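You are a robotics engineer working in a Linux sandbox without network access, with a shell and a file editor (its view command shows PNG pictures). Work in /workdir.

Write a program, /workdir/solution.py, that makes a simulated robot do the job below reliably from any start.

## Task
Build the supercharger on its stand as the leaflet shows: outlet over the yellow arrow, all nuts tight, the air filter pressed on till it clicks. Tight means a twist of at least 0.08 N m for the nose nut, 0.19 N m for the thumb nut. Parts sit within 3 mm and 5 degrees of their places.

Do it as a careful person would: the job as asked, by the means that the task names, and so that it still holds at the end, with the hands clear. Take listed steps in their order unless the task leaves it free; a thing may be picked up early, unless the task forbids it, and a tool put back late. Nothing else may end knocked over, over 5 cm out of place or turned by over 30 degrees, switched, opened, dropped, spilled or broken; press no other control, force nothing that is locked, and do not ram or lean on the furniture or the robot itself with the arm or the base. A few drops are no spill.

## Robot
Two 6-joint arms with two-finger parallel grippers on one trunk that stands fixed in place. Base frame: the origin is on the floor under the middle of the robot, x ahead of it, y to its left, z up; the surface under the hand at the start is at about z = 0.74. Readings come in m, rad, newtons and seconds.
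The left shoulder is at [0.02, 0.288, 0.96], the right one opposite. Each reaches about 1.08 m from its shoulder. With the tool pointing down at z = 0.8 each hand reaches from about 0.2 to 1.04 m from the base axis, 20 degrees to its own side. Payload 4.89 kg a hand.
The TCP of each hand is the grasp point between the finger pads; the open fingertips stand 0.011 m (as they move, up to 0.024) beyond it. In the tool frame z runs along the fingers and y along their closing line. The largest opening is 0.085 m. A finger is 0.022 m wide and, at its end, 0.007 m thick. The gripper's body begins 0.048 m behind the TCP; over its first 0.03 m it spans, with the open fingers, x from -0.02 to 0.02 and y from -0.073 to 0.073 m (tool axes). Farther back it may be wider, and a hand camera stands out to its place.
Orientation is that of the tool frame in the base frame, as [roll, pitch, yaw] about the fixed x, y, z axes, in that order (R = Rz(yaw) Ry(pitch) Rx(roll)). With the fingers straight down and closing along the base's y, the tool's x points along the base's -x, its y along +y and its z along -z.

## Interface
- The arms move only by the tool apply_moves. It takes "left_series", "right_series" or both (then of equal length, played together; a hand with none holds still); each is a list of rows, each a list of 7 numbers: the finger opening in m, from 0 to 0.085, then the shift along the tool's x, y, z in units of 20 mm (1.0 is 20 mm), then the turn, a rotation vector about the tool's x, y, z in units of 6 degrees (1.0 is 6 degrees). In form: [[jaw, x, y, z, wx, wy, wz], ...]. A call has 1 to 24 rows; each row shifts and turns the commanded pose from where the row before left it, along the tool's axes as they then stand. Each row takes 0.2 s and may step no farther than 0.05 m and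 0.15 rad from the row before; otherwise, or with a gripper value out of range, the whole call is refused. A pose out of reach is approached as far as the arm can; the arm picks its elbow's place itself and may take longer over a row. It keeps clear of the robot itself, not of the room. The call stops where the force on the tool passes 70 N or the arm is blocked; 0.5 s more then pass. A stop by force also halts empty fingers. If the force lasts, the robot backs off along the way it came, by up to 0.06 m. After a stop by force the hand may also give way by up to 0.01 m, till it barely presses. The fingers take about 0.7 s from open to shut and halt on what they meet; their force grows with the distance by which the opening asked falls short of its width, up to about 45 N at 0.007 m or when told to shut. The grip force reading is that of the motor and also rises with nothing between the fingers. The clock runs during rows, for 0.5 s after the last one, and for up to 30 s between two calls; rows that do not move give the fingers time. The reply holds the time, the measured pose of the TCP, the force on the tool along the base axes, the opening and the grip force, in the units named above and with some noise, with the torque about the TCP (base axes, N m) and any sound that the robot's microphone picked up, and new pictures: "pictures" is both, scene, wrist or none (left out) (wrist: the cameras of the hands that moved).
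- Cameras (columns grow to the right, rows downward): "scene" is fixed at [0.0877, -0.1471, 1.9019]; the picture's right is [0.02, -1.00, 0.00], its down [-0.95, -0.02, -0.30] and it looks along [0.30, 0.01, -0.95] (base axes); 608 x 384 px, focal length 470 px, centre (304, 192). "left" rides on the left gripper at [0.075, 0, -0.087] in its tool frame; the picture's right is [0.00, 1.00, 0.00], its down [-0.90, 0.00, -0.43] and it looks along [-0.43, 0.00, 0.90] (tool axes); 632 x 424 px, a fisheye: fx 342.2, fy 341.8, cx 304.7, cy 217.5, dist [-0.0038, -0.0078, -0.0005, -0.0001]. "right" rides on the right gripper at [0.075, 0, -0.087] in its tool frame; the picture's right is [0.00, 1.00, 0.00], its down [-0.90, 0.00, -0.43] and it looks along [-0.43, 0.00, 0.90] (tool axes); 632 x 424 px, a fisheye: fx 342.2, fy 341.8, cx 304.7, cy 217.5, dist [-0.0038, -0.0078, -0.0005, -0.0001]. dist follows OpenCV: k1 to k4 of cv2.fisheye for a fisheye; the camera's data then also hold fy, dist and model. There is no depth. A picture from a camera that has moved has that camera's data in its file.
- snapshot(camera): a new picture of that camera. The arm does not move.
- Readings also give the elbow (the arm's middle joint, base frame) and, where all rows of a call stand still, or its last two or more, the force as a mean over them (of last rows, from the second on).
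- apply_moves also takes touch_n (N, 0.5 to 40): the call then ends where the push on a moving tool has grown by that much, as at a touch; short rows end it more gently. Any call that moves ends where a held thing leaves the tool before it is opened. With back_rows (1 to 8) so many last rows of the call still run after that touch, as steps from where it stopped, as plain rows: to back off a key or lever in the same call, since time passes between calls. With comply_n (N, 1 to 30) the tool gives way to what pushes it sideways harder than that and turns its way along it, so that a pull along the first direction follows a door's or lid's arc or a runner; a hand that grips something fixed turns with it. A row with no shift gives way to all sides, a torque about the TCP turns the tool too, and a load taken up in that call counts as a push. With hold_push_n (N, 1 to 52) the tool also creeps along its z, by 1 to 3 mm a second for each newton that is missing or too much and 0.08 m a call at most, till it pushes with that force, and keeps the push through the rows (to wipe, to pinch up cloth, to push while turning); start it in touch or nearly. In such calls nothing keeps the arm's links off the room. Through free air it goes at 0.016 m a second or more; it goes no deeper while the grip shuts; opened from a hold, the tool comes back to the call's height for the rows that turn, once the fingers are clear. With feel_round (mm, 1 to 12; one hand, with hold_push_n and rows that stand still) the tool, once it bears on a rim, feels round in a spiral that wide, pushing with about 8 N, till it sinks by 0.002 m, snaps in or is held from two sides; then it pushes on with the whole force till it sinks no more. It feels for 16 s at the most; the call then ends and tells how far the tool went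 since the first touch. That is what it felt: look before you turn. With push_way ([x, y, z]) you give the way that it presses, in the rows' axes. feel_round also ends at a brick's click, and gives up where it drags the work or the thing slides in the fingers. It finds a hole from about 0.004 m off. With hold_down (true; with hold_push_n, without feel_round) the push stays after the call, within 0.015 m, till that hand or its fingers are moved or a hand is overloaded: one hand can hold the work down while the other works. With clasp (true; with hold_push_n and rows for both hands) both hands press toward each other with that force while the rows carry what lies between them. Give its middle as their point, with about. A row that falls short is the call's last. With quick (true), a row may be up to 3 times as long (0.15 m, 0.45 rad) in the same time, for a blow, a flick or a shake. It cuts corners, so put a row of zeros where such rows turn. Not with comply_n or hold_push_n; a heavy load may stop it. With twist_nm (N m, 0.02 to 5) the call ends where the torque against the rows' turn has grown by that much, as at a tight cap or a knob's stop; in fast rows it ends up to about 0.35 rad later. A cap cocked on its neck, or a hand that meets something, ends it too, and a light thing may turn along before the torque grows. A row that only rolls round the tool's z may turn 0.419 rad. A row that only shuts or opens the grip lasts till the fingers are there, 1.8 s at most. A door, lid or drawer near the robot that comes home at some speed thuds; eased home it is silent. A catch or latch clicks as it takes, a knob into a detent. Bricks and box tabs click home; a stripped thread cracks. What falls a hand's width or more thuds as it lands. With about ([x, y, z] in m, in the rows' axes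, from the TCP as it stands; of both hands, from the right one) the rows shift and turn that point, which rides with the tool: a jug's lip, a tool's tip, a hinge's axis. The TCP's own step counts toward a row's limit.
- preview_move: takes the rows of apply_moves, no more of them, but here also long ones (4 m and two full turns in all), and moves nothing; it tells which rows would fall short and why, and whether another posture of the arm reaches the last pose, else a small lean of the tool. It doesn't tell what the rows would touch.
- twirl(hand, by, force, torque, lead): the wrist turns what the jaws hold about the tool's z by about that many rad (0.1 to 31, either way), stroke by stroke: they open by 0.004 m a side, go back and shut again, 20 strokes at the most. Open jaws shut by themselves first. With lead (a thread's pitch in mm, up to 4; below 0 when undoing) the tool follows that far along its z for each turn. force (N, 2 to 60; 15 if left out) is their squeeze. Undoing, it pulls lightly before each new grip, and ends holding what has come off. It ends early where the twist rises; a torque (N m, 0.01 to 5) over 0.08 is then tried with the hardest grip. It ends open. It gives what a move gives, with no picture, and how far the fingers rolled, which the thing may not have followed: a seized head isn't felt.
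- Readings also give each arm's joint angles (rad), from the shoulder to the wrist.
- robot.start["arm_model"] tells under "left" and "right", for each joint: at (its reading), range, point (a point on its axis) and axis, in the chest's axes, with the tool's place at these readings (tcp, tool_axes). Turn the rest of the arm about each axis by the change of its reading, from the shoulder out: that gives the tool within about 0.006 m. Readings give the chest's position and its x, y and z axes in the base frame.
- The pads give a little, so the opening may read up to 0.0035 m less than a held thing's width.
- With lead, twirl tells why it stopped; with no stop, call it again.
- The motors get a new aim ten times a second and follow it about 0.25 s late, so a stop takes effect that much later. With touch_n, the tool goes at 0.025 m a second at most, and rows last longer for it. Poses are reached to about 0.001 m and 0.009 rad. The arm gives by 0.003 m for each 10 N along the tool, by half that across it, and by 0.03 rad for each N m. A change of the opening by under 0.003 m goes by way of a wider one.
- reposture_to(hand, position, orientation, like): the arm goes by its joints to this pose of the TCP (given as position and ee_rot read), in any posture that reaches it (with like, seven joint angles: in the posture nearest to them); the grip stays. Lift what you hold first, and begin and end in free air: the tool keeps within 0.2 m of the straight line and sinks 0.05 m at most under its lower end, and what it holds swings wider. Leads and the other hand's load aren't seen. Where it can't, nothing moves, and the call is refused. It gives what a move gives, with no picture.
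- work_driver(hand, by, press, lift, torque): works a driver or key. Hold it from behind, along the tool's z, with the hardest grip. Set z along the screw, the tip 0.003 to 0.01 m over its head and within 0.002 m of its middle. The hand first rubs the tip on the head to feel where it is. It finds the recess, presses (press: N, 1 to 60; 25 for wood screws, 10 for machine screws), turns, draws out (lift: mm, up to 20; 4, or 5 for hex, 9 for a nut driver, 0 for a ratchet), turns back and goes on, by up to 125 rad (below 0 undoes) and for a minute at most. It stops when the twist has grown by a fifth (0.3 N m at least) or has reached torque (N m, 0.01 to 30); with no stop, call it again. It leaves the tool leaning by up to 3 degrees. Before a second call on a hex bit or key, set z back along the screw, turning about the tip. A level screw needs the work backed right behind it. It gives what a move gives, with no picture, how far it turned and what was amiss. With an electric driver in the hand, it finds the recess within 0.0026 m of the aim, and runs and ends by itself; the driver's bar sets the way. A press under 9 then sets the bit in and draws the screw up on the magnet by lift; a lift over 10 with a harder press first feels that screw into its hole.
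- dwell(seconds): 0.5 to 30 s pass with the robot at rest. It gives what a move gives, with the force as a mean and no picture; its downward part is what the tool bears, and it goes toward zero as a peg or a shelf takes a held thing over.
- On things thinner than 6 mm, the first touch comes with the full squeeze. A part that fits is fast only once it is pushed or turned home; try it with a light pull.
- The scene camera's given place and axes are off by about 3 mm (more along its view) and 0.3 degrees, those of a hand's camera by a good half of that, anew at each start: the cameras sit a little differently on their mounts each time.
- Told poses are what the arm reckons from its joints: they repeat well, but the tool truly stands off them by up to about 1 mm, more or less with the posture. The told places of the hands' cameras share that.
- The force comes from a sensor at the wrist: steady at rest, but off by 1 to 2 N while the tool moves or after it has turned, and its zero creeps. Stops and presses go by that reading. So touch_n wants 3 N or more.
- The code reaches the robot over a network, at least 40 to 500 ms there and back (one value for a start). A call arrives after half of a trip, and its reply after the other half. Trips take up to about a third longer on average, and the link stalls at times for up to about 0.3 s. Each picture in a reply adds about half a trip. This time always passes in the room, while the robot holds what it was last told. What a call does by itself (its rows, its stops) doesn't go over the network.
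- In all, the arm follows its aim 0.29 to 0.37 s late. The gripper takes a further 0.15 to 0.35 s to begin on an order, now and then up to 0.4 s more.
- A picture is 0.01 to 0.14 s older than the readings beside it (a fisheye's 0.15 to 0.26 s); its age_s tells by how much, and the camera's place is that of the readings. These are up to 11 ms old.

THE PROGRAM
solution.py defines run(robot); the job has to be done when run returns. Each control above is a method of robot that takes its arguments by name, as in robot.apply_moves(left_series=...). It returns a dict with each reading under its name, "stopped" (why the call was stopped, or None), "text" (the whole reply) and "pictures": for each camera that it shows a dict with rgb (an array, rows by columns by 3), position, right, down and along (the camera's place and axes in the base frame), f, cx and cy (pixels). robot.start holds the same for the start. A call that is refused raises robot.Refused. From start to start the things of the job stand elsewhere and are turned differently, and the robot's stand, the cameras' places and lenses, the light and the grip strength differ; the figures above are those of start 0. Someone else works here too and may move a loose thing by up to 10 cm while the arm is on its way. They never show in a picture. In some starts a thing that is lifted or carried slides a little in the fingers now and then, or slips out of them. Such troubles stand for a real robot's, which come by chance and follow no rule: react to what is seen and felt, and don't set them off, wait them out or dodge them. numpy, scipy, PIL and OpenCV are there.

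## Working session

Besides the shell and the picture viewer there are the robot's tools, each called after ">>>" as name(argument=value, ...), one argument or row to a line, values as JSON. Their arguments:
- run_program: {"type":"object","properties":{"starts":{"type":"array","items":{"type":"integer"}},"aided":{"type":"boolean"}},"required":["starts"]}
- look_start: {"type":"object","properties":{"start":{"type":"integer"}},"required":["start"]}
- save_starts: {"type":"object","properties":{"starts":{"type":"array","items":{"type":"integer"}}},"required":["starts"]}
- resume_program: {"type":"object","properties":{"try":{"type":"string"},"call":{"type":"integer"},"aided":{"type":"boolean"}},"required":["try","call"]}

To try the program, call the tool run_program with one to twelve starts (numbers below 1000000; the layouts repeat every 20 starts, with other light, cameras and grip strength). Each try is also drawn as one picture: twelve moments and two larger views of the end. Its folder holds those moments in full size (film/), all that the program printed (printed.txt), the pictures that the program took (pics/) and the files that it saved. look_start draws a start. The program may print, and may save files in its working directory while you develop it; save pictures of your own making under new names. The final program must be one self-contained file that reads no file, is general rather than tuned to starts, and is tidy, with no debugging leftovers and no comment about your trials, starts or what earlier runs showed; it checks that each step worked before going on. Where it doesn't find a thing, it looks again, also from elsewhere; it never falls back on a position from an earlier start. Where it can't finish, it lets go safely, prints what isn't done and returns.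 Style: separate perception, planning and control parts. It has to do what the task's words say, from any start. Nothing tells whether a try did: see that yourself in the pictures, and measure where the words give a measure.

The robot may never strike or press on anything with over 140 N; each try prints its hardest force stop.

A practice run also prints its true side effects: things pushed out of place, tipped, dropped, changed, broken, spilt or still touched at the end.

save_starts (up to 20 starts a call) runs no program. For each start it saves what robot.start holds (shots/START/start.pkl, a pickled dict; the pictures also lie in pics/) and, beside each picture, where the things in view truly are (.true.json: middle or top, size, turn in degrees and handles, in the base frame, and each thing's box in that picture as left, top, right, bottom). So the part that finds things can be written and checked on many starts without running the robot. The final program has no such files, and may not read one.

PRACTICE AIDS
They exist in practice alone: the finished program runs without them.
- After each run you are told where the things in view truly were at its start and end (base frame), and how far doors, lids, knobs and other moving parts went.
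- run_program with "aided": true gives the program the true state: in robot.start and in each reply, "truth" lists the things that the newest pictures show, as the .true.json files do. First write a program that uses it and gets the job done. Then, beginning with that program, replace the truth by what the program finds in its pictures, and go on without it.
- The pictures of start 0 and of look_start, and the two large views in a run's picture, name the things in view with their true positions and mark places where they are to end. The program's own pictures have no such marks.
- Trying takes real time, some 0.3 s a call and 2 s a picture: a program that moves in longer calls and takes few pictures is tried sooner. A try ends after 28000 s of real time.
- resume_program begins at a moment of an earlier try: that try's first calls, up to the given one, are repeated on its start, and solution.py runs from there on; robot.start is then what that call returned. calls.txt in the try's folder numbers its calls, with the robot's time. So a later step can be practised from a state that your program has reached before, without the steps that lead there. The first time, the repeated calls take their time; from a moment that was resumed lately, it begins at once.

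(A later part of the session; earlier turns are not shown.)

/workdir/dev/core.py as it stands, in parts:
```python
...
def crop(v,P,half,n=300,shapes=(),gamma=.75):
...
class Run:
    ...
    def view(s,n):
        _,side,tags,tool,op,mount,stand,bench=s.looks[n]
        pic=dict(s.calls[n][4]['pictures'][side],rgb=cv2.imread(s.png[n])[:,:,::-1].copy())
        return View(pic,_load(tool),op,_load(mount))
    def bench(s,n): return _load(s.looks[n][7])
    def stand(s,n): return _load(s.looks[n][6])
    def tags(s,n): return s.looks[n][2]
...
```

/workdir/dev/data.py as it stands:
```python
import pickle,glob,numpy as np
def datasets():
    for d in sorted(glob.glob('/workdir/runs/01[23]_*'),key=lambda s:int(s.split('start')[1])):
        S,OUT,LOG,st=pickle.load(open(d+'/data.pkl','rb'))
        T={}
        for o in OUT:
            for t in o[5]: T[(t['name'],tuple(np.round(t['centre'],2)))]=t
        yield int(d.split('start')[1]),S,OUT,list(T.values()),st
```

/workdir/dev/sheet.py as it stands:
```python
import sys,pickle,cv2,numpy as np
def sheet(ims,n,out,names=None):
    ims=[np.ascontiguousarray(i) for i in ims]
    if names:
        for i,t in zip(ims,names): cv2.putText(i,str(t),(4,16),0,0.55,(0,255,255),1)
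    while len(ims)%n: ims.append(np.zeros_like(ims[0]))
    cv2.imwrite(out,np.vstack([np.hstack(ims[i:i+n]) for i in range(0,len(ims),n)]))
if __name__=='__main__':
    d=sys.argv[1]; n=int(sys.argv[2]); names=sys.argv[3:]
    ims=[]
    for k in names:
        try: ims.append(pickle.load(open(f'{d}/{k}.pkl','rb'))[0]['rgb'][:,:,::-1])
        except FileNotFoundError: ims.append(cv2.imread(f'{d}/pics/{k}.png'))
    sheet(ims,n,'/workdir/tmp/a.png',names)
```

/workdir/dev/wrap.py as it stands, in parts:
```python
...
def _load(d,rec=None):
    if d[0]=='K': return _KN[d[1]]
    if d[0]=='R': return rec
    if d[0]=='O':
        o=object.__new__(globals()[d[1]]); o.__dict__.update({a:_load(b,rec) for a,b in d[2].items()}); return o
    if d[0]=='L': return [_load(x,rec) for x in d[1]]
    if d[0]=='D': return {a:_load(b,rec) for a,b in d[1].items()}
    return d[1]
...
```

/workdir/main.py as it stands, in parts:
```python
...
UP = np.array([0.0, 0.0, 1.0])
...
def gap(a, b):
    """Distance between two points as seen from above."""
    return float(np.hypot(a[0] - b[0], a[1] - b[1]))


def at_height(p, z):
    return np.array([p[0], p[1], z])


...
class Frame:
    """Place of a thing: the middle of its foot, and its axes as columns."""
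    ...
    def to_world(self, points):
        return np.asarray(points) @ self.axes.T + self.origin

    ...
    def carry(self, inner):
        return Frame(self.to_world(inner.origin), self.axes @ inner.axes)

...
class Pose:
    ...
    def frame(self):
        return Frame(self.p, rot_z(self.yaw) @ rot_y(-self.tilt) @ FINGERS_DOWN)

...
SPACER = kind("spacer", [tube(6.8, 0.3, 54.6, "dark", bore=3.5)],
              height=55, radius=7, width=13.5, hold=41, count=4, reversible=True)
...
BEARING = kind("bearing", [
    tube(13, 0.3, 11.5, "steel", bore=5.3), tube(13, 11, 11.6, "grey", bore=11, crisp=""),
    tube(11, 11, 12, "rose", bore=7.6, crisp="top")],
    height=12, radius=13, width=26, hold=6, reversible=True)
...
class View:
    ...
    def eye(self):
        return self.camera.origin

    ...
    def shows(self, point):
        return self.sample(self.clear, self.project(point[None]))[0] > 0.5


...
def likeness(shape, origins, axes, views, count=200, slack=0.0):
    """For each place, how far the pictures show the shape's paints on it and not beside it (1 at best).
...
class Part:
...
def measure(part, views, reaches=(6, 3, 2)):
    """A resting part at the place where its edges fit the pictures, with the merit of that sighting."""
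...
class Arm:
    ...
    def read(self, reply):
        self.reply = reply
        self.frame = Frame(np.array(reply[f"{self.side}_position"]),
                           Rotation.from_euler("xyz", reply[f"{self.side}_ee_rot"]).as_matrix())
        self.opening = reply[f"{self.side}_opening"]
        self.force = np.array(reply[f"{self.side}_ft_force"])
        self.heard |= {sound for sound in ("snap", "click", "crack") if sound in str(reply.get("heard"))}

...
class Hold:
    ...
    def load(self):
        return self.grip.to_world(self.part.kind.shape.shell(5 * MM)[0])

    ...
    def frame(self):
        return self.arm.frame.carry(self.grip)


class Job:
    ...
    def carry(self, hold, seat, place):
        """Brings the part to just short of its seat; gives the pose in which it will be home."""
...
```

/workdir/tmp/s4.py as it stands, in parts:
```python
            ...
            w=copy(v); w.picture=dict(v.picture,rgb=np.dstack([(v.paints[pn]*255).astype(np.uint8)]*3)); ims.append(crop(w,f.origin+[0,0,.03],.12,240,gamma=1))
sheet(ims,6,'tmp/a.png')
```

```bash
cd /workdir; python3 dev/tr.py 022 | cut -c1-600; cat dev/core.py
```

```text
## 022_start0 == done 20 call 808 t1417 real 214
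  1 rotor lt0>0 57:FR sl5.0/0 se.91-0.6  @61
  5 spacer lt0>0 154:grip d[-3.8, 0.0, 8.6] s0.83 err[3.0, 0.4, -8.7] t0 158:FR sl-3.8/0 se.84-0.5  @163
  15 thumb rt0>0 sl6.5/6 tw0.31 se.90+1.2 SEAT -189.7 -245.9 -125.  @509
  16 thumb rt0>0 524:grip d[0.1, -0.1, -0.4] s0.84 err[0.2, -0.7, -0.1] t2 sl6.4/6 tw0.22 tw0.32 se.93+0.2  @596
  17 thumb rt-8>-8 sl6.5/6 tw0.28 se.85+0.8 SEAT 71.3 70.9 -0.  @667
  18 thumb rt0>0 sl6.8/6 tw0.28 se.86+1.6 SEAT   0.4 142.   -0.  @736
  20 air rt0>0 767:"air filter: it is no longer where it was" WIDE WIDE WIDE WIDE sl-0.0/0 se.89-1.1  @808
## 022_start10 == done 20 call 812 t1360 real 203
  survey n 20 min 18
  1 rotor lt0>0 61:FR sl-0.5/0 se.82-0.1  @65
  2 stator lt8>8 79:"stator: it slipped out of the fingers" WIDE WIDE WIDE WIDE sl20.6/20 se.73+1.4  @121
  9 bearin lt0>0 sl7.9/8 se.59-0.5 se.62-0.1  @303
  14 volute rt0>0 461:grip d[-0.5, 0.1, 0.3] s0.64 err[-3.7, -15.8, -0.2] t2 sl0.1/0 se.82+0.1  @469
  15 thumb rt0>0 sl6.5/6 tw0.30 se.94+0.9 SEAT -140.5 -146.6 -125.  @541
  16 thumb rt0>0 sl6.1/6 tw0.32 se.88+0.4 SEAT  -69.7 -217.8 -125.  @611
  17 thumb rt0>0 sl7.0/6 tw0.28 se.91+0.4 SEAT    1.5 -146.9 -125.  @689
  18 thumb rt16>16 703:grip d[0.1, 0.1, -0.3] s0.69 err[2.3, -0.6, 0.1] t0 707:grip d[-0.0, -0.0, 0.1] s0.83 err[2.3, 0.1, -0.7] t0 sl6.8/6 tw0.28 se.86+1.2  @756
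  19 outlet rt15>15 771:grip d[-0.3, -0.0, -0.7] s0.80 err[2.9, 1.1, -0.8] t90 776:grip d[-0.1, -0.1, -0.4] s0.89 err[3.3, 0.8, -0.3] t90 sl-1.0/0 se.79-1.3  @786
## 022_start11 == done 5 call 183 t318 real 576 s
  survey n 20 min 14
  1 rotor lt0>0 sl7.3/0 se.65+0.3 SEAT  1.6 -1.8  7.  @70
  2 stator lt0>0 93:FR sl25.6/22 se.81+0.6  @105
  5 spacer lt0>0 172:grip d[-8.2, -0.1, 17.9] s0.72 err[5.4, 0.1, -18.3] t1 178:FR sl-2.7/0 se.80+0.3  @183
  open: 187:"spacer: it is no longer where it was" 193:"spacer: it is no longer where it was" 205:"spacer: it is no longer where it was" 215:"spacer: it is no longer where it was" 225:"spacer: it is no longer where it was" 227:"Stopped: the spacer could not be fitted. Not done: spacer, spacer, back plate, bearing, seal ring, shaft collar, compressor wheel, nose nut, volute, thumb nut, thumb nut, thumb nut, thumb nut, outlet coupler, air filter."
## 022_start12 == done 20 call 812 t1650 real 235
  1 rotor lt0>0 51:grip d[0.4, -0.1, -2.3] s0.86 err[-1.8, 0.8, 2.8] t0 sl8.7/0 se.90-0.5  @68
  5 spacer lt0>0 160:grip d[-4.4, -0.2, 9.9] s0.79 err[5.1, 1.4, -10.9] t0 165:FR sl-3.7/0 se.80+1.4  @170
  15 thumb rt0>0 sl6.4/6 tw0.33 se.93+0.7 SEAT -185.1 -352.  -125.  @525
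  17 thumb rt0>0 sl6.8/6 tw0.32 se.92+1.2 SEAT 71.9 72.5  0.  @672
  18 thumb rt0>0 sl6.4/6 tw0.29 se.95+0.8 SEAT   0.6 143.2   0.  @741
  20 air rt0>0 773:"air filter: it is no longer where it was" WIDE WIDE WIDE WIDE sl0.1/0 se.85-0.7  @812
## 022_start14 == done 20 call 823 t1286 real 195
  1 rotor lt0>0 sl7.3/0 se.71+2.6 SEAT -0.2  1.8  7.  @68
  2 stator lt0>0 91:FR sl25.6/22 se.79+2.3  @103
  5 spacer lt8>8 168:grip d[0.1, 0.3, -0.4] s0.29 err[9.6, 1.8, -0.2] t1 172:grip d[0.1, 0.1, 0.8] s0.46 err[9.8, 0.5, -0.1] t1 sl7.2/8 se.22-0.3 se.18-1.2 se.18-1.3 se.18-0.2 se.18+0.7 se.21-0.8 se.22-0.3 se.19-1.0 se.19-0.5 se.18-0.4 se.20-0.6 se.28+1.4 se.22-0.4 se.24+0.1 se.22-0.6 se.20-0.4 se.22-0.5 se.19-0.5 se.21-0.4 se.23-0.3 se.22-0.9 se.20+1.5 se.26+1.6 se.25+0.8 se.24+0.5 se.23+0.9 se.25+0.5 WIDE WIDE WIDE WIDE 200:"spacer: it fell off" sl6.8/6 se.72+0.2  @231
  7 spacer lt39>-51 273:grip d[-0.8, -0.1, 0.5] s0.48 err[0.9, 1.1, -0.1] t0 sl19.4/18 se.84-1.5  @280
  9 bearin lt0>0 317:grip d[0.1, 0.0, -0.2] s0.55 err[-2.9, 0.1, 0.2] t0 321:grip d[-4.2, 0.2, 1.2] s0.82 err[1.4, 0.4, -1.2] t0 sl8.6/7 se.69+0.6  @330
  13 nose rt0>0 sl5.7/6 tw0.18 se.90+3.0 se.89+2.7  @469
  14 volute rt0>0 482:grip d[-0.0, -0.6, -1.6] s0.77 err[14.7, 4.0, 1.6] t0 sl-0.3/0 se.84+2.0  @494
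  15 thumb rt0>0 sl6.3/6 tw0.32 se.89+2.3 SEAT  -78.2 -182.1 -125.  @562
  16 thumb rt0>0 sl6.0/6 tw0.29 se.91+2.8 SEAT   -7.2 -253.2 -125.  @629
  17 thumb rt0>0 sl6.4/6 tw0.31 se.93+2.4  @701
  18 thumb lt0>0 sl6.4/6 tw0.26 se.84+2.2 SEAT -70.2  70.8   0.  @767
  19 outlet rt15>15 784:grip d[-0.8, 0.5, -1.7] s0.73 err[2.2, -0.2, 0.5] t90 sl-0.3/0 se.77-1.8  @798
## 022_start15 == done 6 call 202 t348 real 574 s
  1 rotor lt0>0 60:FR sl-0.9/0 se.80-1.0  @64
  5 spacer rt8>8 143:"spacer: it is no longer where it was" sl4.2/6 se.91-0.1  @167
  open: 202:"spacer: no way to take it to its place" 204:"spacer: no way to take it to its place" 206:"spacer: no way to take it to its place" 208:"spacer: no way to take it to its place" 210:"spacer: no way to take it to its place" 212:"Stopped: the spacer could not be fitted. Not done: spacer, back plate, bearing, seal ring, shaft collar, compressor wheel, nose nut, volute, thumb nut, thumb nut, thumb nut, thumb nut, outlet coupler, air filter."
## 022_start16 == done 0 call 35 t50 real 123 rot
  open: sl7.7/0 se.46-0.1 se.40+0.5 se.38+0.2 se.36-0.7 se.38+0.4 se.32+0.1 se.26-0.1 se.31-0.4 WIDE WIDE WIDE WIDE 85:"rotor: it fell off" 99:"rotor: the fingers did not get hold of it" 113:"rotor: the fingers did not get hold of it" 129:"rotor: the fingers did not get hold of it" 141:"rotor: the fingers did not get hold of it" 143:"Stopped: the rotor could not be fitted. Not done: rotor, stator, cooling jacket, spacer, spacer, spacer, spacer, back plate, bearing, seal ring, shaft collar, compressor wheel, nose nut, volute, thumb nut, thumb nut, thumb nut, thumb nut, outlet coupler, air filte
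## 022_start18 == done 6 call 255 t417 real 695 s
  1 rotor lt0>0 49:grip d[0.3, 0.0, -1.8] s0.97 err[0.2, -0.2, 1.8] t0 54:grip d[0.1, 0.1, -0.5] s0.92 err[-0.2, -0.3, 2.5] t0 59:FR sl-0.4/0 se.88+1.3  @63
  2 stator lt0>0 71:"stator: it is no longer where it was" 77:"stator: it is no longer where it was" sl21.6/22 se.80+1.3  @102
  4 spacer lt0>0 139:grip d[0.0, -0.0, -1.0] s0.46 err[11.3, -0.9, 0.5] t1 143:grip d[0.0, 0.1, 2.3] s0.47 err[11.2, -0.9, -1.2] t1 sl5.7/6 se.43-0.2 se.38-1.8 se.33-0.5 se.28-0.2 se.30+0.3 se.30-1.2 se.30-0.1 se.23-1.0 se.23-0.9 se.24+0.1 se.23-0.3 se.28+1.0 se.33+0.1 se.33+0.7 se.29-0.3 se.28+0.5 se.24+0.5 se.23+0.5 se.23+0.6 se.29+0.0 se.27-0.6 se.25+1.0 se.24+0.5 se.27+1.0 se.19+0.4 se.24-0.7 se.28-0.5 WIDE WIDE WIDE WIDE 167:"spacer: it fell off" sl6.9/8 se.95+2.2  @195
  5 spacer lt0>0 207:grip d[0.1, 0.1, -1.6] s0.63 err[-0.1, 0.1, 1.2] t1 sl6.9/8 se.91+1.7  @218
  6 spacer lt-39>51 227:"spacer: the fingers met something on the way in" 243:grip d[1.7, -0.0, -1.9] s0.98 err[0.0, -0.0, 3.4] t90 247:grip d[0.0, -0.0, 0.5] s0.98 err[0.3, 0.2, 3.0] t0 sl20.1/20 se.87+1.3  @255
  open: 266:"spacer: the fingers met something on the way in" 279:"spacer: the fingers met something on the way in" 292:"spacer: the fingers met something on the way in" 304:"spacer: the fingers met something on the way in" 317:"spacer: the fingers met something on the way in" 319:"Stopped: the spacer could not be fitted. Not done: spacer, back plate, bearing, seal ring, shaft collar, compressor wheel, nose nut, volute, thumb nut, thumb nut, thumb nut, thumb nut, outlet coupler, air filter."
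## 022_start19 == done 0 call 35 t64 real 160 rot
  open: 54:"rotor: it slipped out of the fingers" WIDE WIDE WIDE WIDE 68:"rotor: no way to take it to its place" 70:"rotor: no way to take it to its place" 72:"rotor: no way to take it to its place" 74:"rotor: no way to take it to its place" 76:"Stopped: the rotor could not be fitted. Not done: rotor, stator, cooling jacket, spacer, spacer, spacer, spacer, back plate, bearing, seal ring, shaft collar, compressor wheel, nose nut, volute, thumb nut, thumb nut, thumb nut, thumb nut, outlet coupler, air filter."
## 022_start3 == done 5 call 176 t337 real 576 s
  survey n 19 min 33
  1 rotor lt0>0 57:FR sl-0.9/0 se.89+0.2  @61
  2 stator lt0>0 74:grip d[0.0, 0.1, -0.6] s0.48 err[-0.1, -0.6, 0.6] t0 sl21.5/21 se.80+0.6  @86
  open: 176:"spacer: no way to take it to its place" 178:"spacer: no way to take it to its place" 180:"spacer: no way to take it to its place" 182:"spacer: no way to take it to its place" 184:"spacer: no way to take it to its place" 186:"Stopped: the spacer could not be fitted. Not done: spacer, spacer, back plate, bearing, seal ring, shaft collar, compressor wheel, nose nut, volute, thumb nut, thumb nut, thumb nut, thumb nut, outlet coupler, air filter."
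## 022_start6 == done 20 call 832 t1294 real 202
  1 rotor lt0>0 sl7.4/0 se.63+1.5 SEAT  2.9 -2.5  7.  @69
  2 stator lt0>0 92:FR sl24.0/21 se.75+1.2  @103
  9 bearin lt0>0 sl8.3/8 se.58-0.2 se.59-0.5 se.64-0.3  @298
  16 thumb rt0>0 sl6.8/6 tw0.23 se.88+0.0 SEAT  71.1 -70.5   0.  @607
  17 thumb rt0>0 sl6.4/6 tw0.23 tw0.30 se.89-0.2 SEAT 141.9   0.6   0.  @700
  18 thumb rt-24>-24 sl6.0/6 tw0.26 se.85+0.1 SEAT 70.8 71.5  0.  @777
## 022_start7 == done 8 call 242 t436 real 625 b
  survey n 19 min 33
  1 rotor lt0>0 59:FR sl-1.2/0 se.89+0.1  @63
  open: WIDE WIDE WIDE WIDE 254:"bearing: it is not to be seen" WIDE WIDE WIDE WIDE 268:"bearing: it is not to be seen" WIDE WIDE WIDE WIDE 282:"bearing: it is not to be seen" WIDE WIDE WIDE WIDE 296:"bearing: it is not to be seen" WIDE WIDE WIDE WIDE 310:"bearing: it is not to be seen" 312:"Stopped: the bearing could not be fitted. Not done: bearing, seal ring, shaft collar, compressor wheel, nose nut, volute, thumb nut, thumb nut, thumb nut, thumb nut, outlet coupler, air filter."
import glob,sys,pickle,time
sys.path.insert(0,'/workdir/dev')
for _f in sorted(glob.glob('/workdir/src/*.py')): exec(compile(open(_f).read(),_f,'exec'))
from sheet import sheet
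from data import datasets
np.set_printoptions(precision=2,suppress=True,linewidth=200)
TN={'long spacer':'spacer','sealed bearing':'bearing'}
KINDS=PLAINEST_FIRST; KN={k.name:k for k in KINDS}
def true_frame(t):
    k=KN[TN.get(t['name'],t['name'])]; c=np.array(t['centre']); yaw=t['yaw']*DEG
    if t['tilt']>45 or k is COUPLER:
        A=rot_z(yaw)@LYING; return k,Frame(c-A[:,2]*k.height/2,A)
    if k is VOLUTE: c=c-.0145*heading(yaw)
    return k,Frame(at_height(c,t['foot_top_z'][0]),rot_z(yaw))
def crop(v,P,half,n=300,shapes=(),gamma=.75):
    uv=v.project(np.array(P)); h=half*342/np.linalg.norm(P-v.eye); s=2*h/n
    M=np.array([[s,0,uv[0]-h],[0,s,uv[1]-h]])
    im=cv2.warpAffine(v.picture['rgb'][:,:,::-1].copy(),M,(n,n),flags=cv2.INTER_CUBIC|cv2.WARP_INVERSE_MAP)
    im=((im/255.)**gamma*255).astype(np.uint8)
    for sh,f in shapes:
        p,_=sh.edges(f.to_local(v.eye))
        for q in (v.project(f.to_world(p))-(uv-h))/s: cv2.circle(im,tuple((q*8).astype(int)),6,(255,255,0),-1,cv2.LINE_AA,3)
    return im
def overlay(v,shapes):
    im=v.picture['rgb'][:,:,::-1].copy()
    for sh,f in shapes:
        p,_=sh.edges(f.to_local(v.eye))
        for q in v.project(f.to_world(p)):
            if abs(q).max()<2000: cv2.circle(im,tuple(np.round(q).astype(int)),0,(255,255,0),-1)
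    return im
def dviews(OUT): return [View(o[2],Frame(o[3],o[4]),.085) for o in OUT]
def cviews(n,OUT):
    CAL=pickle.load(open('/workdir/tmp/cal.pkl','rb'))
    return [View(o[2],Frame(o[3],o[4]),.085,Frame(*CAL[n,o[1]][:2])) for o in OUT]
# per-primitive residual analysis: for each rim, fit dr and dz from misses
def prim_report(items):
    acc={}
    for sh,f,v in items:
        eye=f.to_local(v.eye); allp,_=sh.edges(eye); tree=cKDTree(allp)
        for si,s in enumerate(sh.solids):
            for ei,(p,t) in enumerate(s.edges(s.frame.to_local(eye))):
                P=s.frame.to_world(p); ok=tree.query(P)[0]<1e-7
                if ok.sum()<2: continue
                if isinstance(s,Tube):
                    key=('r%.1f'%(np.hypot(*p[0,:2])*1e3),'z%.1f'%(p[:,2].mean()*1e3),'side' if abs(t[0,2])>.5 else 'rim')
                    rad=unit(p*[1,1,0])
                elif isinstance(s,Ball): key=('ball',); rad=unit(p)
                else:
                    if abs(t[0,2])>.5: continue
                    mid=s.bounds.mean(0); key=('box',str((np.ptp(s.bounds,axis=0)*1e3).round()),'hi' if p[0,2]>mid[2] else 'lo'); rad=unit((p.mean(0)-mid)*[1,1,0])*np.ones_like(p)
                A=f.axes@s.frame.axes; W=f.to_world(P[ok])
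                shown,px,nn,miss=trace_edges(v,v.camera,W,t[ok]@A.T,2.5)
                a=((v.project(W+rad[ok]@A.T*1e-3)-px)*nn).sum(1); b=((v.project(W+A[:,2]*1e-3)-px)*nn).sum(1)
                acc.setdefault(key,[]).append(np.c_[a,b,miss][shown])
    for k,r in acc.items():
        r=np.vstack(r); g=np.isfinite(r[:,2])
        if g.sum()<10: continue
        x=least_squares(lambda x:np.r_[r[g,:2]@x-r[g,2],x*.3],[0,0],loss='cauchy',f_scale=.4); e=x.fun[:-2]
        print('  ',*k,'n',len(r),'found %.2f'%g.mean(),'dr,dz',x.x,'mad %.2f'%np.median(abs(e)))
def benches(want=()):
    C=pickle.load(open('/workdir/tmp/fix.pkl','rb'))
    for n,S,OUT,T,st in datasets():
        if want and n not in want: continue
        V=cviews(n,OUT); vs=[V[i] for i in (0,1,2,6,7,8)]
        B=Bench(Frame(S)); B.outline=C[n][0]; B.leaflet=Frame(*C[n][1]); B.rack=Frame(*C[n][2]); B.loose.append(Part(ROTOR,B.rack.carry(ROTOR_IN_RACK)))
        yield n,B,vs,[true_frame(t) for t in T]
_w=open('/workdir/dev/wrap.py').read(); _KN=KN; exec(_w[_w.index('def _load'):_w.index('def _truth_of')])
class Run:
    def __init__(s,d):
        s.d=glob.glob(f'/workdir/runs/{d}*')[0]; s.log,looks=pickle.load(open(s.d+'/log.pkl','rb'))
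        s.looks={l[0]:l for l in looks if l[1]!='grip'}; s.grips={l[0]:(KN[l[2]],_load(l[3]),_load(l[4])) for l in looks if l[1]=='grip'}; s.calls={l[0]:l for l in s.log}
        pngs=sorted((f for f in glob.glob(s.d+'/pics/*.png') if '/000_' not in f and 'scene' not in f),key=lambda f:int(f.split('/')[-1].split('_')[0]))
        snaps=[l[0] for l in s.log if l[1]=='snapshot' and l[3]['camera']!='scene']; s.png=dict(zip(snaps[::-1],pngs[::-1]))
    def view(s,n):
        _,side,tags,tool,op,mount,stand,bench=s.looks[n]
        pic=dict(s.calls[n][4]['pictures'][side],rgb=cv2.imread(s.png[n])[:,:,::-1].copy())
        return View(pic,_load(tool),op,_load(mount))
    def bench(s,n): return _load(s.looks[n][7])
    def stand(s,n): return _load(s.looks[n][6])
    def tags(s,n): return s.looks[n][2]
    def truth(s,n,kind,near):
        c=[true_frame(t) for t in s.calls[n][4].get('truth',[]) if TN.get(t['name'],t['name'])==kind.name]
        return min((f for k,f in c),key=lambda f:np.linalg.norm(f.origin-near),default=None)
```

```bash
cd /workdir; for s in 16 6 0 12; do echo "## $s"; awk '/== done 0/{f=1} f{print} /seating/{if(f)exit}' runs/022_start$s/trace.txt | grep -v "can_reach" | cut -c1-210 | tail -n 22 | grep -v "move<go\|move<travel\|look<"; done
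```

```text
## 16
   seen_grip rotor at [ -0.1  -0.6 128.3] d [ 0.1  0.  -0.4] rot -0.1 sup 0.93 true-seen [-0.1 -0.4  1.4] tilt 0
54 t96 move<feel<slide_on l n10 p[490.5 -99.9 879.6] F[ 0.5 -0.2 -1.8] T[10 90 10] o10.0
55 t97 move<feel<slide_on l n1 p[ 490.6 -100.1  879.3] F[-0.5  0.1  3.5] T[ 70  60 -10] o10.0
56 t98 move<feel<slide_on l n1 p[ 490.6 -100.1  879.3] F[-0.6  0.   3.3] T[50 40  0] o10.0
57 t99 move<feel<slide_on l n1 p[ 490.6 -100.1  879.3] F[-0.6  0.2  3.2] T[ 0 30  0] o10.0
58 t100 move<feel<slide_on l n1 p[ 490.6 -100.1  879.3] F[-0.4  0.   3.3] T[30 60  0] o10.0
59 t101 move<feel<slide_on l n1 p[ 490.6 -100.1  879.3] F[-0.7  0.1  3.3] T[ 0 20 10] o10.0
60 t102 move<feel<slide_on l n1 p[ 490.6 -100.2  879.3] F[-0.5 -0.1  3.4] T[20 60 10] o10.0
61 t103 move<feel<slide_on l n1 p[ 490.6 -100.2  879.3] F[-0.7  0.1  3.2] T[-10  20   0] o10.0
62 t104 move<feel<slide_on l n1 p[ 490.6 -100.2  879.3] F[-0.5  0.   3.2] T[10 50  0] o10.0
63 t105 move<feel<slide_on l n1 p[ 490.6 -100.2  879.3] F[-0.5  0.   3.3] T[-20  50   0] o10.0
64 t106 move<feel<slide_on l n1 p[ 490.6 -100.2  879.3] F[-0.5  0.   3.3] T[-10  50   0] o10.0
65 t107 move<feel<slide_on l n1 p[ 490.6 -100.2  879.3] F[-0.5 -0.2  3.4] T[30 50  0] o10.0
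   slid rotor short 7.7 end 0.0
66 t109 set_jaws<let_go<install l n1 p[ 490.6 -100.2  879.6] F[0.  0.1 0.4] T[-30   0 -10] o22.0
67 t110 move<let_go<install l n2 p[490.3 -99.6 906.1] F[-0.1  0.2 -0.7] T[-30   0   0] o22.0
   seating rotor 0.46 -0.1
## 6
   seen_grip rotor at [  0.   -0.5 128.6] d [ 0.  -0.1 -0.5] rot -0.1 sup 0.86 true-seen [-0.   0.2  1.5] tilt 0
55 t95 move<feel<slide_on l n10 p[440.4 -49.9 879.5] F[-0.2  0.3 -1.7] T[-40 -10  20] o10.1
56 t96 move<feel<slide_on l n1 p[440.5 -50.2 879.2] F[-1.1  0.5  3.4] T[ 10 -20   0] o10.1
57 t97 move<feel<slide_on l n1 p[440.5 -50.2 879.2] F[-0.6  0.3  3.3] T[30 70 20] o10.1
58 t98 move<feel<slide_on l n1 p[440.5 -50.2 879.2] F[-0.4  0.   3.3] T[60 90 10] o10.1
59 t99 move<feel<slide_on l n1 p[440.5 -50.2 879.2] F[-0.2  0.2  3. ] T[ 30 110  10] o10.1
60 t100 move<feel<slide_on l n1 p[440.5 -50.2 879.2] F[-0.4  0.3  2.9] T[-10  80  20] o10.1
61 t101 move<feel<slide_on l n1 p[440.6 -50.2 879.2] F[-0.4  0.1  3.1] T[10 60 20] o10.1
62 t102 move<feel<slide_on l n1 p[440.6 -50.2 879.2] F[-0.6  0.   3.1] T[20 40 20] o10.1
63 t103 move<feel<slide_on l n1 p[440.6 -50.2 879.2] F[-0.4 -0.1  2.9] T[30 50 20] o10.1
64 t104 move<feel<slide_on l n1 p[440.6 -50.2 879.2] F[-0.7  0.2  3. ] T[ 0 20 20] o10.1
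65 t105 move<feel<slide_on l n1 p[440.6 -50.2 879.2] F[-0.4  0.   3.2] T[10 30 10] o10.1
66 t106 move<feel<slide_on l n1 p[440.6 -50.2 879.2] F[-0.3  0.   3.2] T[20 40 20] o10.1
   slid rotor short 7.4 end 0.0
67 t107 set_jaws<let_go<install l n1 p[440.5 -50.2 879.4] F[ 0.1 -0.7  0. ] T[100  40 -20] o22.5
68 t109 move<let_go<install l n2 p[440.6 -50.4 906.5] F[ 0.2 -0.3 -0.6] T[ 30  70 -30] o22.5
   seating rotor 0.63 +1.5
## 0
44 t91 move<feel<pick l n11 p[624.7  64.5 879.7] F[-0.2  0.8 -0.4] T[-110  -40   10] o21.6
45 t92 set_jaws<shut_on<pick l n1 p[624.6  64.5 879.6] F[-0.7  1.  -0.5] T[-120 -100  -10] o9.9
   seen_grip rotor at [ -0.3   0.  129. ] d [-0.1 -0.  -0.6] rot -0.3 sup 0.91 true-seen [-0.7  0.3  0.6] tilt 0
47 t94 move<carry<fit l n3 p[624.3  64.6 909.6] F[ 0.2  0.3 -2.8] T[-60  30 -30] o9.9
   seen_grip rotor at [ -0.3   0.1 128.5] d [ 0.   0.  -0.5] rot -0.2 sup 0.91 true-seen [-1.4  0.2  1.3] tilt 0
54 t104 move<feel<slide_on l n10 p[ 539.5 -100.1  879.5] F[-0.2 -0.3 -2.1] T[ 40 -40   0] o9.9
55 t105 move<feel<slide_on l n1 p[ 539.7 -100.2  878.2] F[0.4 0.3 0.7] T[-50  40  10] o9.9
56 t106 move<feel<slide_on l n5 p[ 539.9 -100.4  878.2] F[-0.4 -0.2 -1.2] T[ -30 -230   10] o9.9 stopped=stopped in row 4 (left hand): the force on the tool changed by as much as was asked; the commanded pose n
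57 t124 feel_round<slide_on<so l n2 p[ 538.3 -105.1  876.7] F[2.8 4.5 6.4] T[ 590 -570   10] o9.9 the left tool went since the first touch=[-0.002, -0.0046, -0.0016]
58 t126 move<feel<slide_on l n5 p[ 538.8 -103.8  876.6] F[1.  1.7 0.4] T[290 -90  10] o9.9 stopped=stopped in row 4 (left hand): the force on the tool changed by as much as was asked; the commanded pose now lie
   slid rotor short 5.0 end 0.0
59 t128 set_jaws<let_go<install l n1 p[ 538.5 -104.8  876.4] F[ 0.5 -0.6  0.1] T[ 70  60 -10] o22.0
60 t129 move<let_go<install l n2 p[ 538.2 -104.8  906.3] F[-0.4 -0.1 -0.6] T[ 10 -90 -10] o22.0
   seating rotor 0.91 -0.6
## 12
   seen_grip rotor at [  0.2  -0.2 126.7] d [ 0.4 -0.1 -2.3] rot -0.1 sup 0.86 true-seen [-1.8  0.8  2.8] tilt 0
54 t119 move<feel<slide_on l n11 p[639.6  49.  878.3] F[-0.4 -1.2 -0.8] T[190 -30  10] o10.1
55 t121 move<feel<slide_on l n1 p[639.7  48.9 878.2] F[-0.7  0.2  5.6] T[ 60 110  30] o10.1
56 t122 move<feel<slide_on l n1 p[639.7  48.9 878.2] F[-0.8  0.5  6. ] T[10 80 40] o10.1
57 t124 move<feel<slide_on l n1 p[639.8  48.9 878.2] F[-0.6  0.3  6.1] T[40 90 30] o10.1
58 t125 move<feel<slide_on l n1 p[639.8  48.9 878.2] F[-0.3  0.4  6. ] T[  0 120  30] o10.1
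59 t126 move<feel<slide_on l n1 p[639.8  48.9 878.2] F[-0.7  0.2  6. ] T[40 60 30] o10.1
60 t128 move<feel<slide_on l n1 p[639.8  48.9 878.2] F[-0.5  0.5  6. ] T[ 0 80 30] o10.1
61 t129 move<feel<slide_on l n1 p[639.8  48.9 878.2] F[-0.5  0.3  6.1] T[20 80 30] o10.1
62 t131 move<feel<slide_on l n1 p[639.8  48.9 878.2] F[-0.5  0.1  6. ] T[40 60 30] o10.1
63 t132 move<feel<slide_on l n1 p[639.8  48.9 878.2] F[-0.6  0.5  6.1] T[-10  50  30] o10.1
64 t133 move<feel<slide_on l n1 p[639.9  48.9 878.2] F[-0.5  0.2  5.9] T[20 60 40] o10.1
65 t135 move<feel<slide_on l n1 p[639.9  48.9 878.2] F[-0.5  0.4  5.8] T[-10  60  30] o10.1
   slid rotor short 8.7 end 0.0
66 t137 set_jaws<let_go<install l n1 p[639.8  48.9 878.3] F[ 0.3  0.3 -0.2] T[-60  30 -10] o22.1
67 t139 move<let_go<install l n2 p[639.9  48.8 904.3] F[ 0.6  0.  -1.1] T[  0  90 -20] o22.1
   seating rotor 0.90 -0.5
```

```bash
cd /workdir; rm -f tmp/a.png; cat > tmp/q.py <<'E'
exec(open("dev/core.py").read())
ims=[]
for d,ns in (('022_start0',(154,)),('022_start11',(172,)),('022_start12',(160,)),('022_start14',(321,))):
    R=Run(d); keys=sorted(R.grips)
    for n in ns:
        prev=keys[keys.index(n)-1]
        for m in (prev,n):
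            k,g0,g1=R.grips[m]; v=R.view(m)
            P=v.tool.carry(g0).to_world(UP*k.height*.6)
            ims.append(crop(v,P,.035,300,[(k.shape,v.tool.carry(g1))]))
            ims.append(crop(v,P,.035,300))
cv2.imwrite('tmp/a.png',np.vstack([np.hstack(ims[i:i+4]) for i in range(0,len(ims),4)]))
E
python3 tmp/q.py; grep -h "seen_grip spacer" runs/022_start*/trace.txt | sed 's/.*rot/rot/' | awk '{print $4}' | paste - - | tr '\n' ';' | cut -c1-900
```

```text
0.78	0.80;0.90	0.83;0.78	0.69;0.80	0.79;0.74	0.60;0.52	0.60;0.71	0.60;0.52	0.64;0.64	0.75;0.71	0.72;0.82	0.78;0.83	0.79;0.80	0.76;0.74	0.86;0.59	0.55;0.29	0.46;0.75	0.67;0.60	0.54;0.51	0.48;0.72	0.74;0.71	0.81;0.69	0.82;0.46	0.47;0.58	0.63;0.63	0.63;0.98	0.98;0.72	0.69;0.67	0.67;0.61	0.66;0.62	0.56;0.61	0.71;0.89	0.98;0.65	0.73;0.57	0.66;0.71	0.71;0.77	0.74;
```

View /workdir/tmp/a.png

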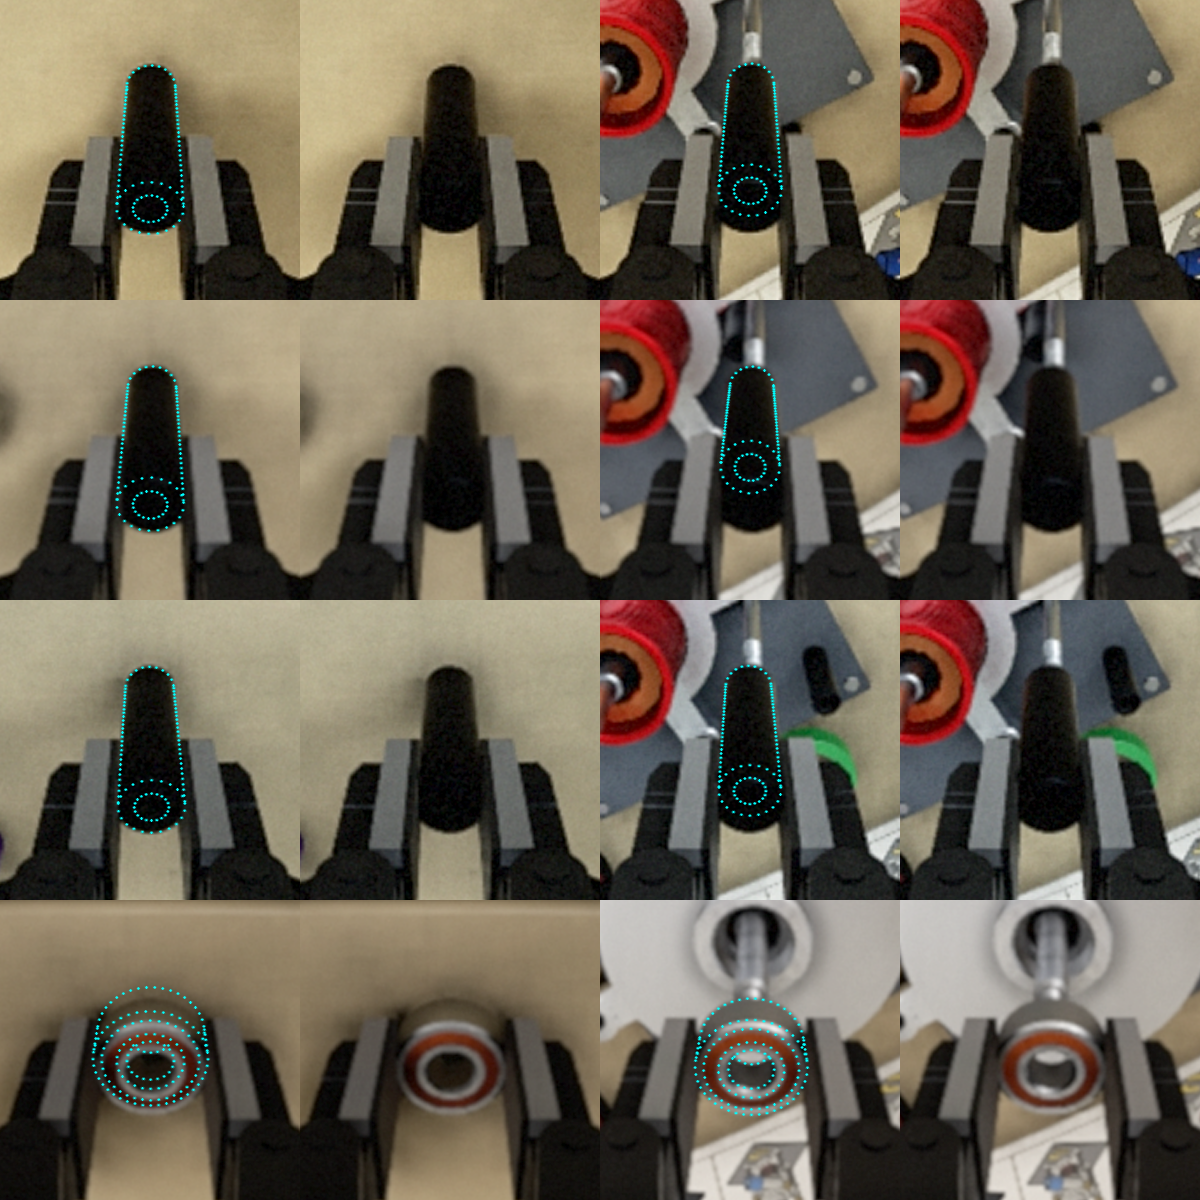

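```bash
cd /workdir; cat > tmp/q.py <<'E'
exec(open("dev/core.py").read())
import re,collections
acc=collections.defaultdict(list)
for d in sorted(glob.glob('runs/022*')):
    L=open(d+'/trace.txt').read().split('\n')
    for i,l in enumerate(L):
        if 'look<pick' in l and L[i+1].strip().startswith('check'):
            c=L[i+1]; nm=c.split()[1]; v=re.findall(r'\[(.*?)\]',c)
            if v:
                v=np.array([float(x) for x in v[0].split()]); m=float(re.findall(r' (\d\.\d\d)',c)[0])
                if nm=='volute': continue
                if np.linalg.norm(v)<40: acc[nm].append((np.hypot(*v[:2]),v[2],m))
                if 1.6<np.hypot(*v[:2])<40 or 'False' in c or m<.25: print(d[-7:],l.split()[0],c.strip())
for k,a in acc.items():
    a=np.array(a); print(k,len(a),'xy med %.1f max %.1f'%(np.median(a[:,0]),a[:,0].max()),'z',np.percentile(a[:,1],[0,50,100]),'merit',np.percentile(a[:,2],[0,50,100]))
for d in sorted(glob.glob('runs/022*')):
    n,j=pickle.load(open(d+'/ck00.pkl','rb')); j=_load(j); R=Run(d[5:]+'' if d[-2]!='t' else d[5:]) if 0 else None
    print(d[-7:],*[(a.stand.origin*1e3).round(1) for a in j.arms.values()],*[(a.mount.origin*1e3).round(1) for a in j.arms.values()])
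E
python3 tmp/q.py
```

```text
start10 73 check stator True 0.21 [ 0.5  0.6 -0. ]
start10 204 check spacer True 0.17 [0.1 0.6 0.5]
start10 363 check compressor wheel True 0.23 [ 0.3 -0.3 -0. ]
start10 697 check thumb nut True 0.76 [1.5 1.3 0.5]
start11 205 check spacer False 0.13 [ -1.6  -7.6 -20. ]
start11 215 check spacer False 0.12 [ -1.2  -7.4 -20. ]
start11 225 check spacer False 0.11 [ -0.5  -7.2 -20. ]
start12 281 check seal ring True 0.74 [-1.3 -1.3 -0. ]
start12 358 check nose nut True 0.83 [-0.8 -1.5 -0. ]
start14 76 check stator True 0.24 [-1.3 -0.  -0. ]
start14 135 check spacer True 0.19 [-1.7  0.2  0.5]
start14 162 check spacer True 0.22 [9.1 1.4 0.5]
start14 313 check bearing True 0.22 [-2.6  1.7 -0. ]
start16 95 check rotor True 0.13 [152.2 -72.2   1. ]
start16 109 check rotor True 0.12 [152.1 -72.5   1. ]
start16 123 check rotor True 0.10 [154.7 -75.1   1. ]
start16 139 check rotor True 0.09 [154.2 -74.    1. ]
start18 71 check stator False 0.44 [-24.4 -44.5   0. ]
start18 135 check spacer True 0.23 [9.1 4.2 0.5]
start18 203 check spacer True 0.18 [-0.  -0.   0.5]
start18 263 check spacer True 0.36 [0.7 1.5 1. ]
start18 276 check spacer True 0.31 [-0.2  2.   1. ]
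_start6 111 check cooling jacket True 0.25 [-0.7  1.6 -0. ]
_start6 191 check spacer True 0.20 [-0.5 -0.8  0.5]
_start6 222 check spacer True 0.65 [ 1.7 -1.2  1. ]
_start6 275 check bearing True 0.23 [-1.1  0.4 -0. ]
_start6 472 check thumb nut True 0.53 [-1.1 -3.8  0.5]
rotor 12 xy med 0.6 max 1.4 z [ 0. -0.  0.] merit [0.32 0.44 0.55]
stator 11 xy med 0.7 max 1.4 z [0. 0. 0.] merit [0.21 0.34 0.45]
cooling 10 xy med 0.7 max 1.7 z [ 0. -0.  0.] merit [0.25 0.49 0.53]
spacer 45 xy med 0.9 max 10.0 z [-20.    0.5   1. ] merit [0.11 0.36 0.7 ]
back 6 xy med 0.6 max 1.3 z [ 0. -0.  0.] merit [0.45 0.6  0.64]
bearing 5 xy med 1.0 max 3.1 z [0. 0. 0.] merit [0.22 0.32 0.37]
seal 5 xy med 0.8 max 1.8 z [0. 0. 0.] merit [0.53 0.7  0.74]
shaft 5 xy med 0.9 max 1.4 z [0. 0. 0.] merit [0.58 0.77 0.81]
compressor 5 xy med 0.8 max 1.3 z [0. 0. 0.] merit [0.23 0.35 0.39]
nose 5 xy med 0.9 max 1.7 z [0. 0. 0.] merit [0.59 0.79 0.83]
thumb 5 xy med 1.3 max 4.0 z [0.5 0.5 0.5] merit [0.53 0.76 0.78]
outlet 5 xy med 0.9 max 1.5 z [0.5 0.5 0.5] merit [0.51 0.61 0.65]
_start0 [539.4 -99.6 740. ] [ 539.7 -100.   740. ] [0.  1.1 2.9] [ 0.3 -1.9  0.8]
start10 [640.6  51.1 740. ] [640.5  49.8 740. ] [0.4 0.8 0.9] [-2.1  0.5 -2. ]
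start11 [489.1 -99.8 740. ] [ 489.4 -100.2  740. ] [-2.1 -0.3 -0.6] [ 1.2 -0.1 -2. ]
start12 [639.3  48.8 740. ] [639.1  48.7 740. ] [ 1.1 -1.  -5.2] [-0.7  0.2  3.2]
start14 [589.5  50.6 740. ] [589.2  50.2 740. ] [ 1.4  0.9 -2.8] [ 0.8  0.5 -2.6]
start15 [590.3 -50.5 740. ] [590.2 -49.9 740. ] [ 1.1  1.  -0.7] [-1.3 -0.1 -3.2]
start16 [490.7 -99.6 740. ] [ 490.1 -100.5  740. ] [ 1.6 -0.1 -2.5] [-1.5  1.  -1.6]
start18 [539.9 100.7 740. ] [540.2 100.1 740. ] [1.3 0.  3. ] [-0.1  2.2  1.5]
start19 [841.   -0.2 740. ] [840.7  -0.5 740. ] [ 0.1 -1.5  1.2] [-0.6  0.8  0.2]
_start3 [ 541.4 -100.2  740. ] [ 540.2 -100.   740. ] [-1.1  0.1  0.1] [ 0.4  1.8 -1.3]
_start6 [440.6 -50.6 740. ] [440.1 -50.5 740. ] [-2.3  1.7  3.1] [-2.2  0.2 -4. ]
_start7 [590.6 -51.2 740. ] [590.1 -50.8 740. ] [-3.7  0.8  3.3] [-0.2  1.5 -0.2]
```

```bash
cd /workdir; grep -v can_reach runs/022_start19/trace.txt | awk '$1>=45 && $1<=56 || /PRINT|seen_grip/' | cut -c1-330 | head -16; echo; grep -v can_reach runs/022_start10/trace.txt | awk '$1>=76 && $1<=81' | cut -c1-330;  echo; grep -v can_reach runs/022_start18/trace.txt | awk '/== done 5/{f=1} f' | grep -v "travel\|look<" | cut -c1-200 | head -34
```

```text
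45 t102 move<go<settle l n1 p[917.  167.1 934.3] F[ 0.   0.4 -0.1] T[-60   0 -10] o22.3
46 t105 move<feel<pick l n11 p[923.9 164.4 881.5] F[ 0.2 -0.6  0. ] T[90 40 20] o22.3
47 t106 move<go<settle l n1 p[923.8 164.4 881.4] F[ 0.3 -0.7  0.1] T[90 40 30] o22.3
48 t108 move<go<settle l n1 p[924.  165.4 881.3] F[ 0.4 -0.5 -0.6] T[60 50 20] o22.3
49 t110 set_jaws<shut_on<pick l n1 p[924.  165.4 881.4] F[ 0.4 -0.8 -0.2] T[90 50 20] o9.9
50 t110 look<pick<install
   seen_grip rotor at [ 16.1  -1.  130.3] d [-0.2 -0.  -0.1] rot -0.3 sup 0.84 true-seen [0.7 0.4 0. ] tilt 0
51 t112 move<carry<fit l n3 p[923.9 165.5 909.9] F[-0.2 -0.4 -0.6] T[ 70 -10   0] o5.5
52 t113 move<travel<carry l n1 p[923.8 165.7 955.6] F[ 0.1 -1.3 -2.9] T[170   0  10] o5.5
53 t115 move<travel<carry l n4 p[839.2   1.  956.2] F[ 0.3  0.  -3. ] T[-20   0   0] o5.5
54 t117 move<go<travel l n1 p[839.6   0.9 909.7] F[-0.1 -0.6 -1.4] T[60 70 30] o5.5
   PRINT rotor: it slipped out of the fingers
55 t118 set_jaws<let_go<do_step l n1 p[839.5   0.9 909.3] F[ 0.2 -0.6 -0.3] T[80 30 20] o18.0
56 t120 move<let_go<do_step l n2 p[834.8   1.9 939.5] F[ 0.6 -0.8 -0.9] T[120  70  10] o18.0
   PRINT rotor: no way to take it to its place
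   PRINT rotor: no way to take it to its place

76 t136 set_jaws<shut_on<pick l n1 p[643.5 174.7 800.8] F[-0.5 -1.2  0. ] T[60  0 10] o47.5
77 t136 look<pick<install
78 t138 move<carry<fit l n3 p[644.1 174.6 830.3] F[ 0.5  0.3 -0.2] T[-60  60 -20] o38.4
79 t139 move<travel<carry l n3 p[644.3 175.1 830.2] F[ 0.4  0.3 -0.4] T[-50  40   0] o38.4 stopped=stopped in row 1 (left hand): the held thing left the tool; the commanded pose is now the measured one
80 t140 set_jaws<let_go<do_step l n1 p[644.  174.8 830.4] F[-0.5 -0.5 -0.1] T[ 50 -80  10] o50.5
81 t142 move<let_go<do_step l n2 p[641.1 177.2 859.8] F[-0.4 -0.3 -0.4] T[ 30 -70  10] o50.5

== done 5 call 218 t354 real 612 spacer truth-seat [-0.5 -0.1 -0.5] tilt 0
   plan spacer left yaw -67 tilt 45 > yaw -105 tilt -45
   check air filter True 0.60 
   check spacer True 0.71 [-0.3  0.3  1. ]
   check spacer True 0.58 [0.2 1.1 1. ]
   plan spacer left yaw 107 tilt -39 > yaw -30 tilt 51
   check spacer True 0.38 [-0.   1.2  1. ]
227 t372 move<feel<pick l n8 p[596.2 176.1 786.8] F[ 0.7 -0.3  0.3] T[130  30 -10] o26.1 stopped=stopped in row 8 (left hand): the force on the tool changed by as much as was asked; the commanded pose
   PRINT spacer: the fingers met something on the way in
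228 t373 set_jaws<let_go<do_step l n1 p[599.  177.5 786.9] F[10.7  3.8 -1.3] T[-110  300 -190] o36.5
229 t374 move<let_go<do_step l n2 p[590.1 194.3 809.9] F[ 0.   0.  -0.8] T[-60 -30 -20] o38.0
   plan spacer left yaw 62 tilt -39 > yaw -30 tilt 51
   check spacer True 0.82 [-1.   0.1  1. ]
   check spacer True 0.43 [-0.5  0.9  1. ]
   plan spacer left yaw 61 tilt -39 > yaw -30 tilt 51
   check spacer True 0.70 [-0.3  0.2  1. ]
238 t389 move<go<settle l n1 p[594.8 269.7 794.7] F[ 2.1 -2.4 -1.3] T[ 150  280 -280] o25.5
239 t390 move<go<settle l n1 p[594.9 269.8 795.8] F[ 1.9 -1.7 -1.3] T[  60  260 -260] o25.5
240 t393 move<feel<pick l n8 p[584.  249.8 767.2] F[ 0.2 -0.6  0. ] T[ 80  40 -40] o25.5
241 t394 move<go<settle l n1 p[584.1 249.8 767.4] F[ 0.  -0.2  0.6] T[ 80 -10   0] o25.5
242 t395 set_jaws<shut_on<pick l n1 p[584.  249.9 767.4] F[-0.4  0.5 -0.1] T[-80 -30  60] o12.8
   seen_grip spacer at [29.6 -0.1 47.1] d [ 1.7 -0.  -1.9] rot -0.0 sup 0.98 true-seen [ 0.  -0.   3.4] tilt 90
244 t397 move<carry<fit l n3 p[584.2 249.9 797.7] F[ 0.3 -0.1 -0.7] T[-30  80 -30] o12.8
   seen_grip spacer at [29.6 -0.1 47.5] d [ 0.  -0.   0.5] rot 0.1 sup 0.98 true-seen [0.3 0.2 3. ] tilt 0
248 t404 move<go<settle l n1 p[451.7 110.7 941.1] F[ 1.5 -5.6 -2.4] T[ 360 -130  390] o12.8
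249 t406 move<go<settle l n1 p[451.6 110.7 940.9] F[ 1.2 -5.2 -2.5] T[ 330 -160  390] o12.8
250 t409 move<feel<slide_on l n11 p[451.5 109.4 919.8] F[-1.2  0.9  0.9] T[ 40 110   0] o12.8
251 t413 move<feel<slide_on l n16 p[451.6 110.1 843.5] F[ 0.4 -0.3 -0.4] T[20 40  0] o12.8
252 t414 move<feel<slide_on l n3 p[451.6 109.9 838.6] F[-0.1 -0.2 -0.8] T[  0 -10  20] o12.8
   slid spacer short 20.1 end 20.5
253 t416 set_jaws<let_go<install l n1 p[451.6 109.9 838.6] F[ 0.4 -0.2 -0.6] T[  0 -20 -10] o25.2
254 t417 move<let_go<install l n2 p[431.6 121.8 857.6] F[ 0.1  0.3 -0.5] T[-40 -30 -50] o25.2
   seating spacer 0.87 +1.3
== done 6 call 255 t417 real 695 spacer truth-seat [-0.2 -0.4 -0.5] tilt 0
```

```bash
cd /workdir; rm -f tmp/a.png; cat > tmp/q.py <<'E'
exec(open("dev/core.py").read())
ims=[]
R=Run('022_start18')
for n in (135,226-1,263,276):
    n=max(m for m in R.looks if m<=n+1); v=R.view(n); B=R.bench(n)
    p=min((p for p in B.loose if p.kind is SPACER),key=lambda p:gap(p.middle,v.tool.origin))
    ims.append(crop(v,p.middle,.06,300,[(SPACER.shape,p.frame)])); print(n,R.tags(n)[:2],p.middle*1e3,p.frame.axes[:,2])
R=Run('022_start7'); P=np.array([.376,.318,.746])
for n in sorted(R.looks):
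    if n<35 or 242<n<256:
        v=R.view(n)
        if v.shows(P): ims.append(crop(v,P,.04,300)); print(n,np.linalg.norm(v.eye-P),likeness(BEARING.shape,np.array([[.376,.318,.74]]),np.eye(3),[v]),measure(Part(BEARING,Frame(at_height(P,.74))),[v]).merit)
while len(ims)%4: ims.append(ims[0]*0)
cv2.imwrite('tmp/a.png',np.vstack([np.hstack(ims[i:i+4]) for i in range(0,len(ims),4)]))
E
python3 tmp/q.py
```

```text
135 ['look', 'pick'] [560.74 364.16 767.51] [0. 0. 1.]
226 ['look', 'pick'] [571.67 226.29 747.01] [0.47 0.88 0.  ]
263 ['look', 'pick'] [606.59 143.89 757.01] [-0.3   0.95  0.  ]
276 ['look', 'pick'] [606.23 144.37 757.01] [-0.3   0.96  0.  ]
12 0.6046859432796499 [0.5] 0.5429506547408145
26 0.41681038854615887 [0.63] 0.585994584330756
247 0.41646277125242037 [0.6] 0.5283176970851297
```

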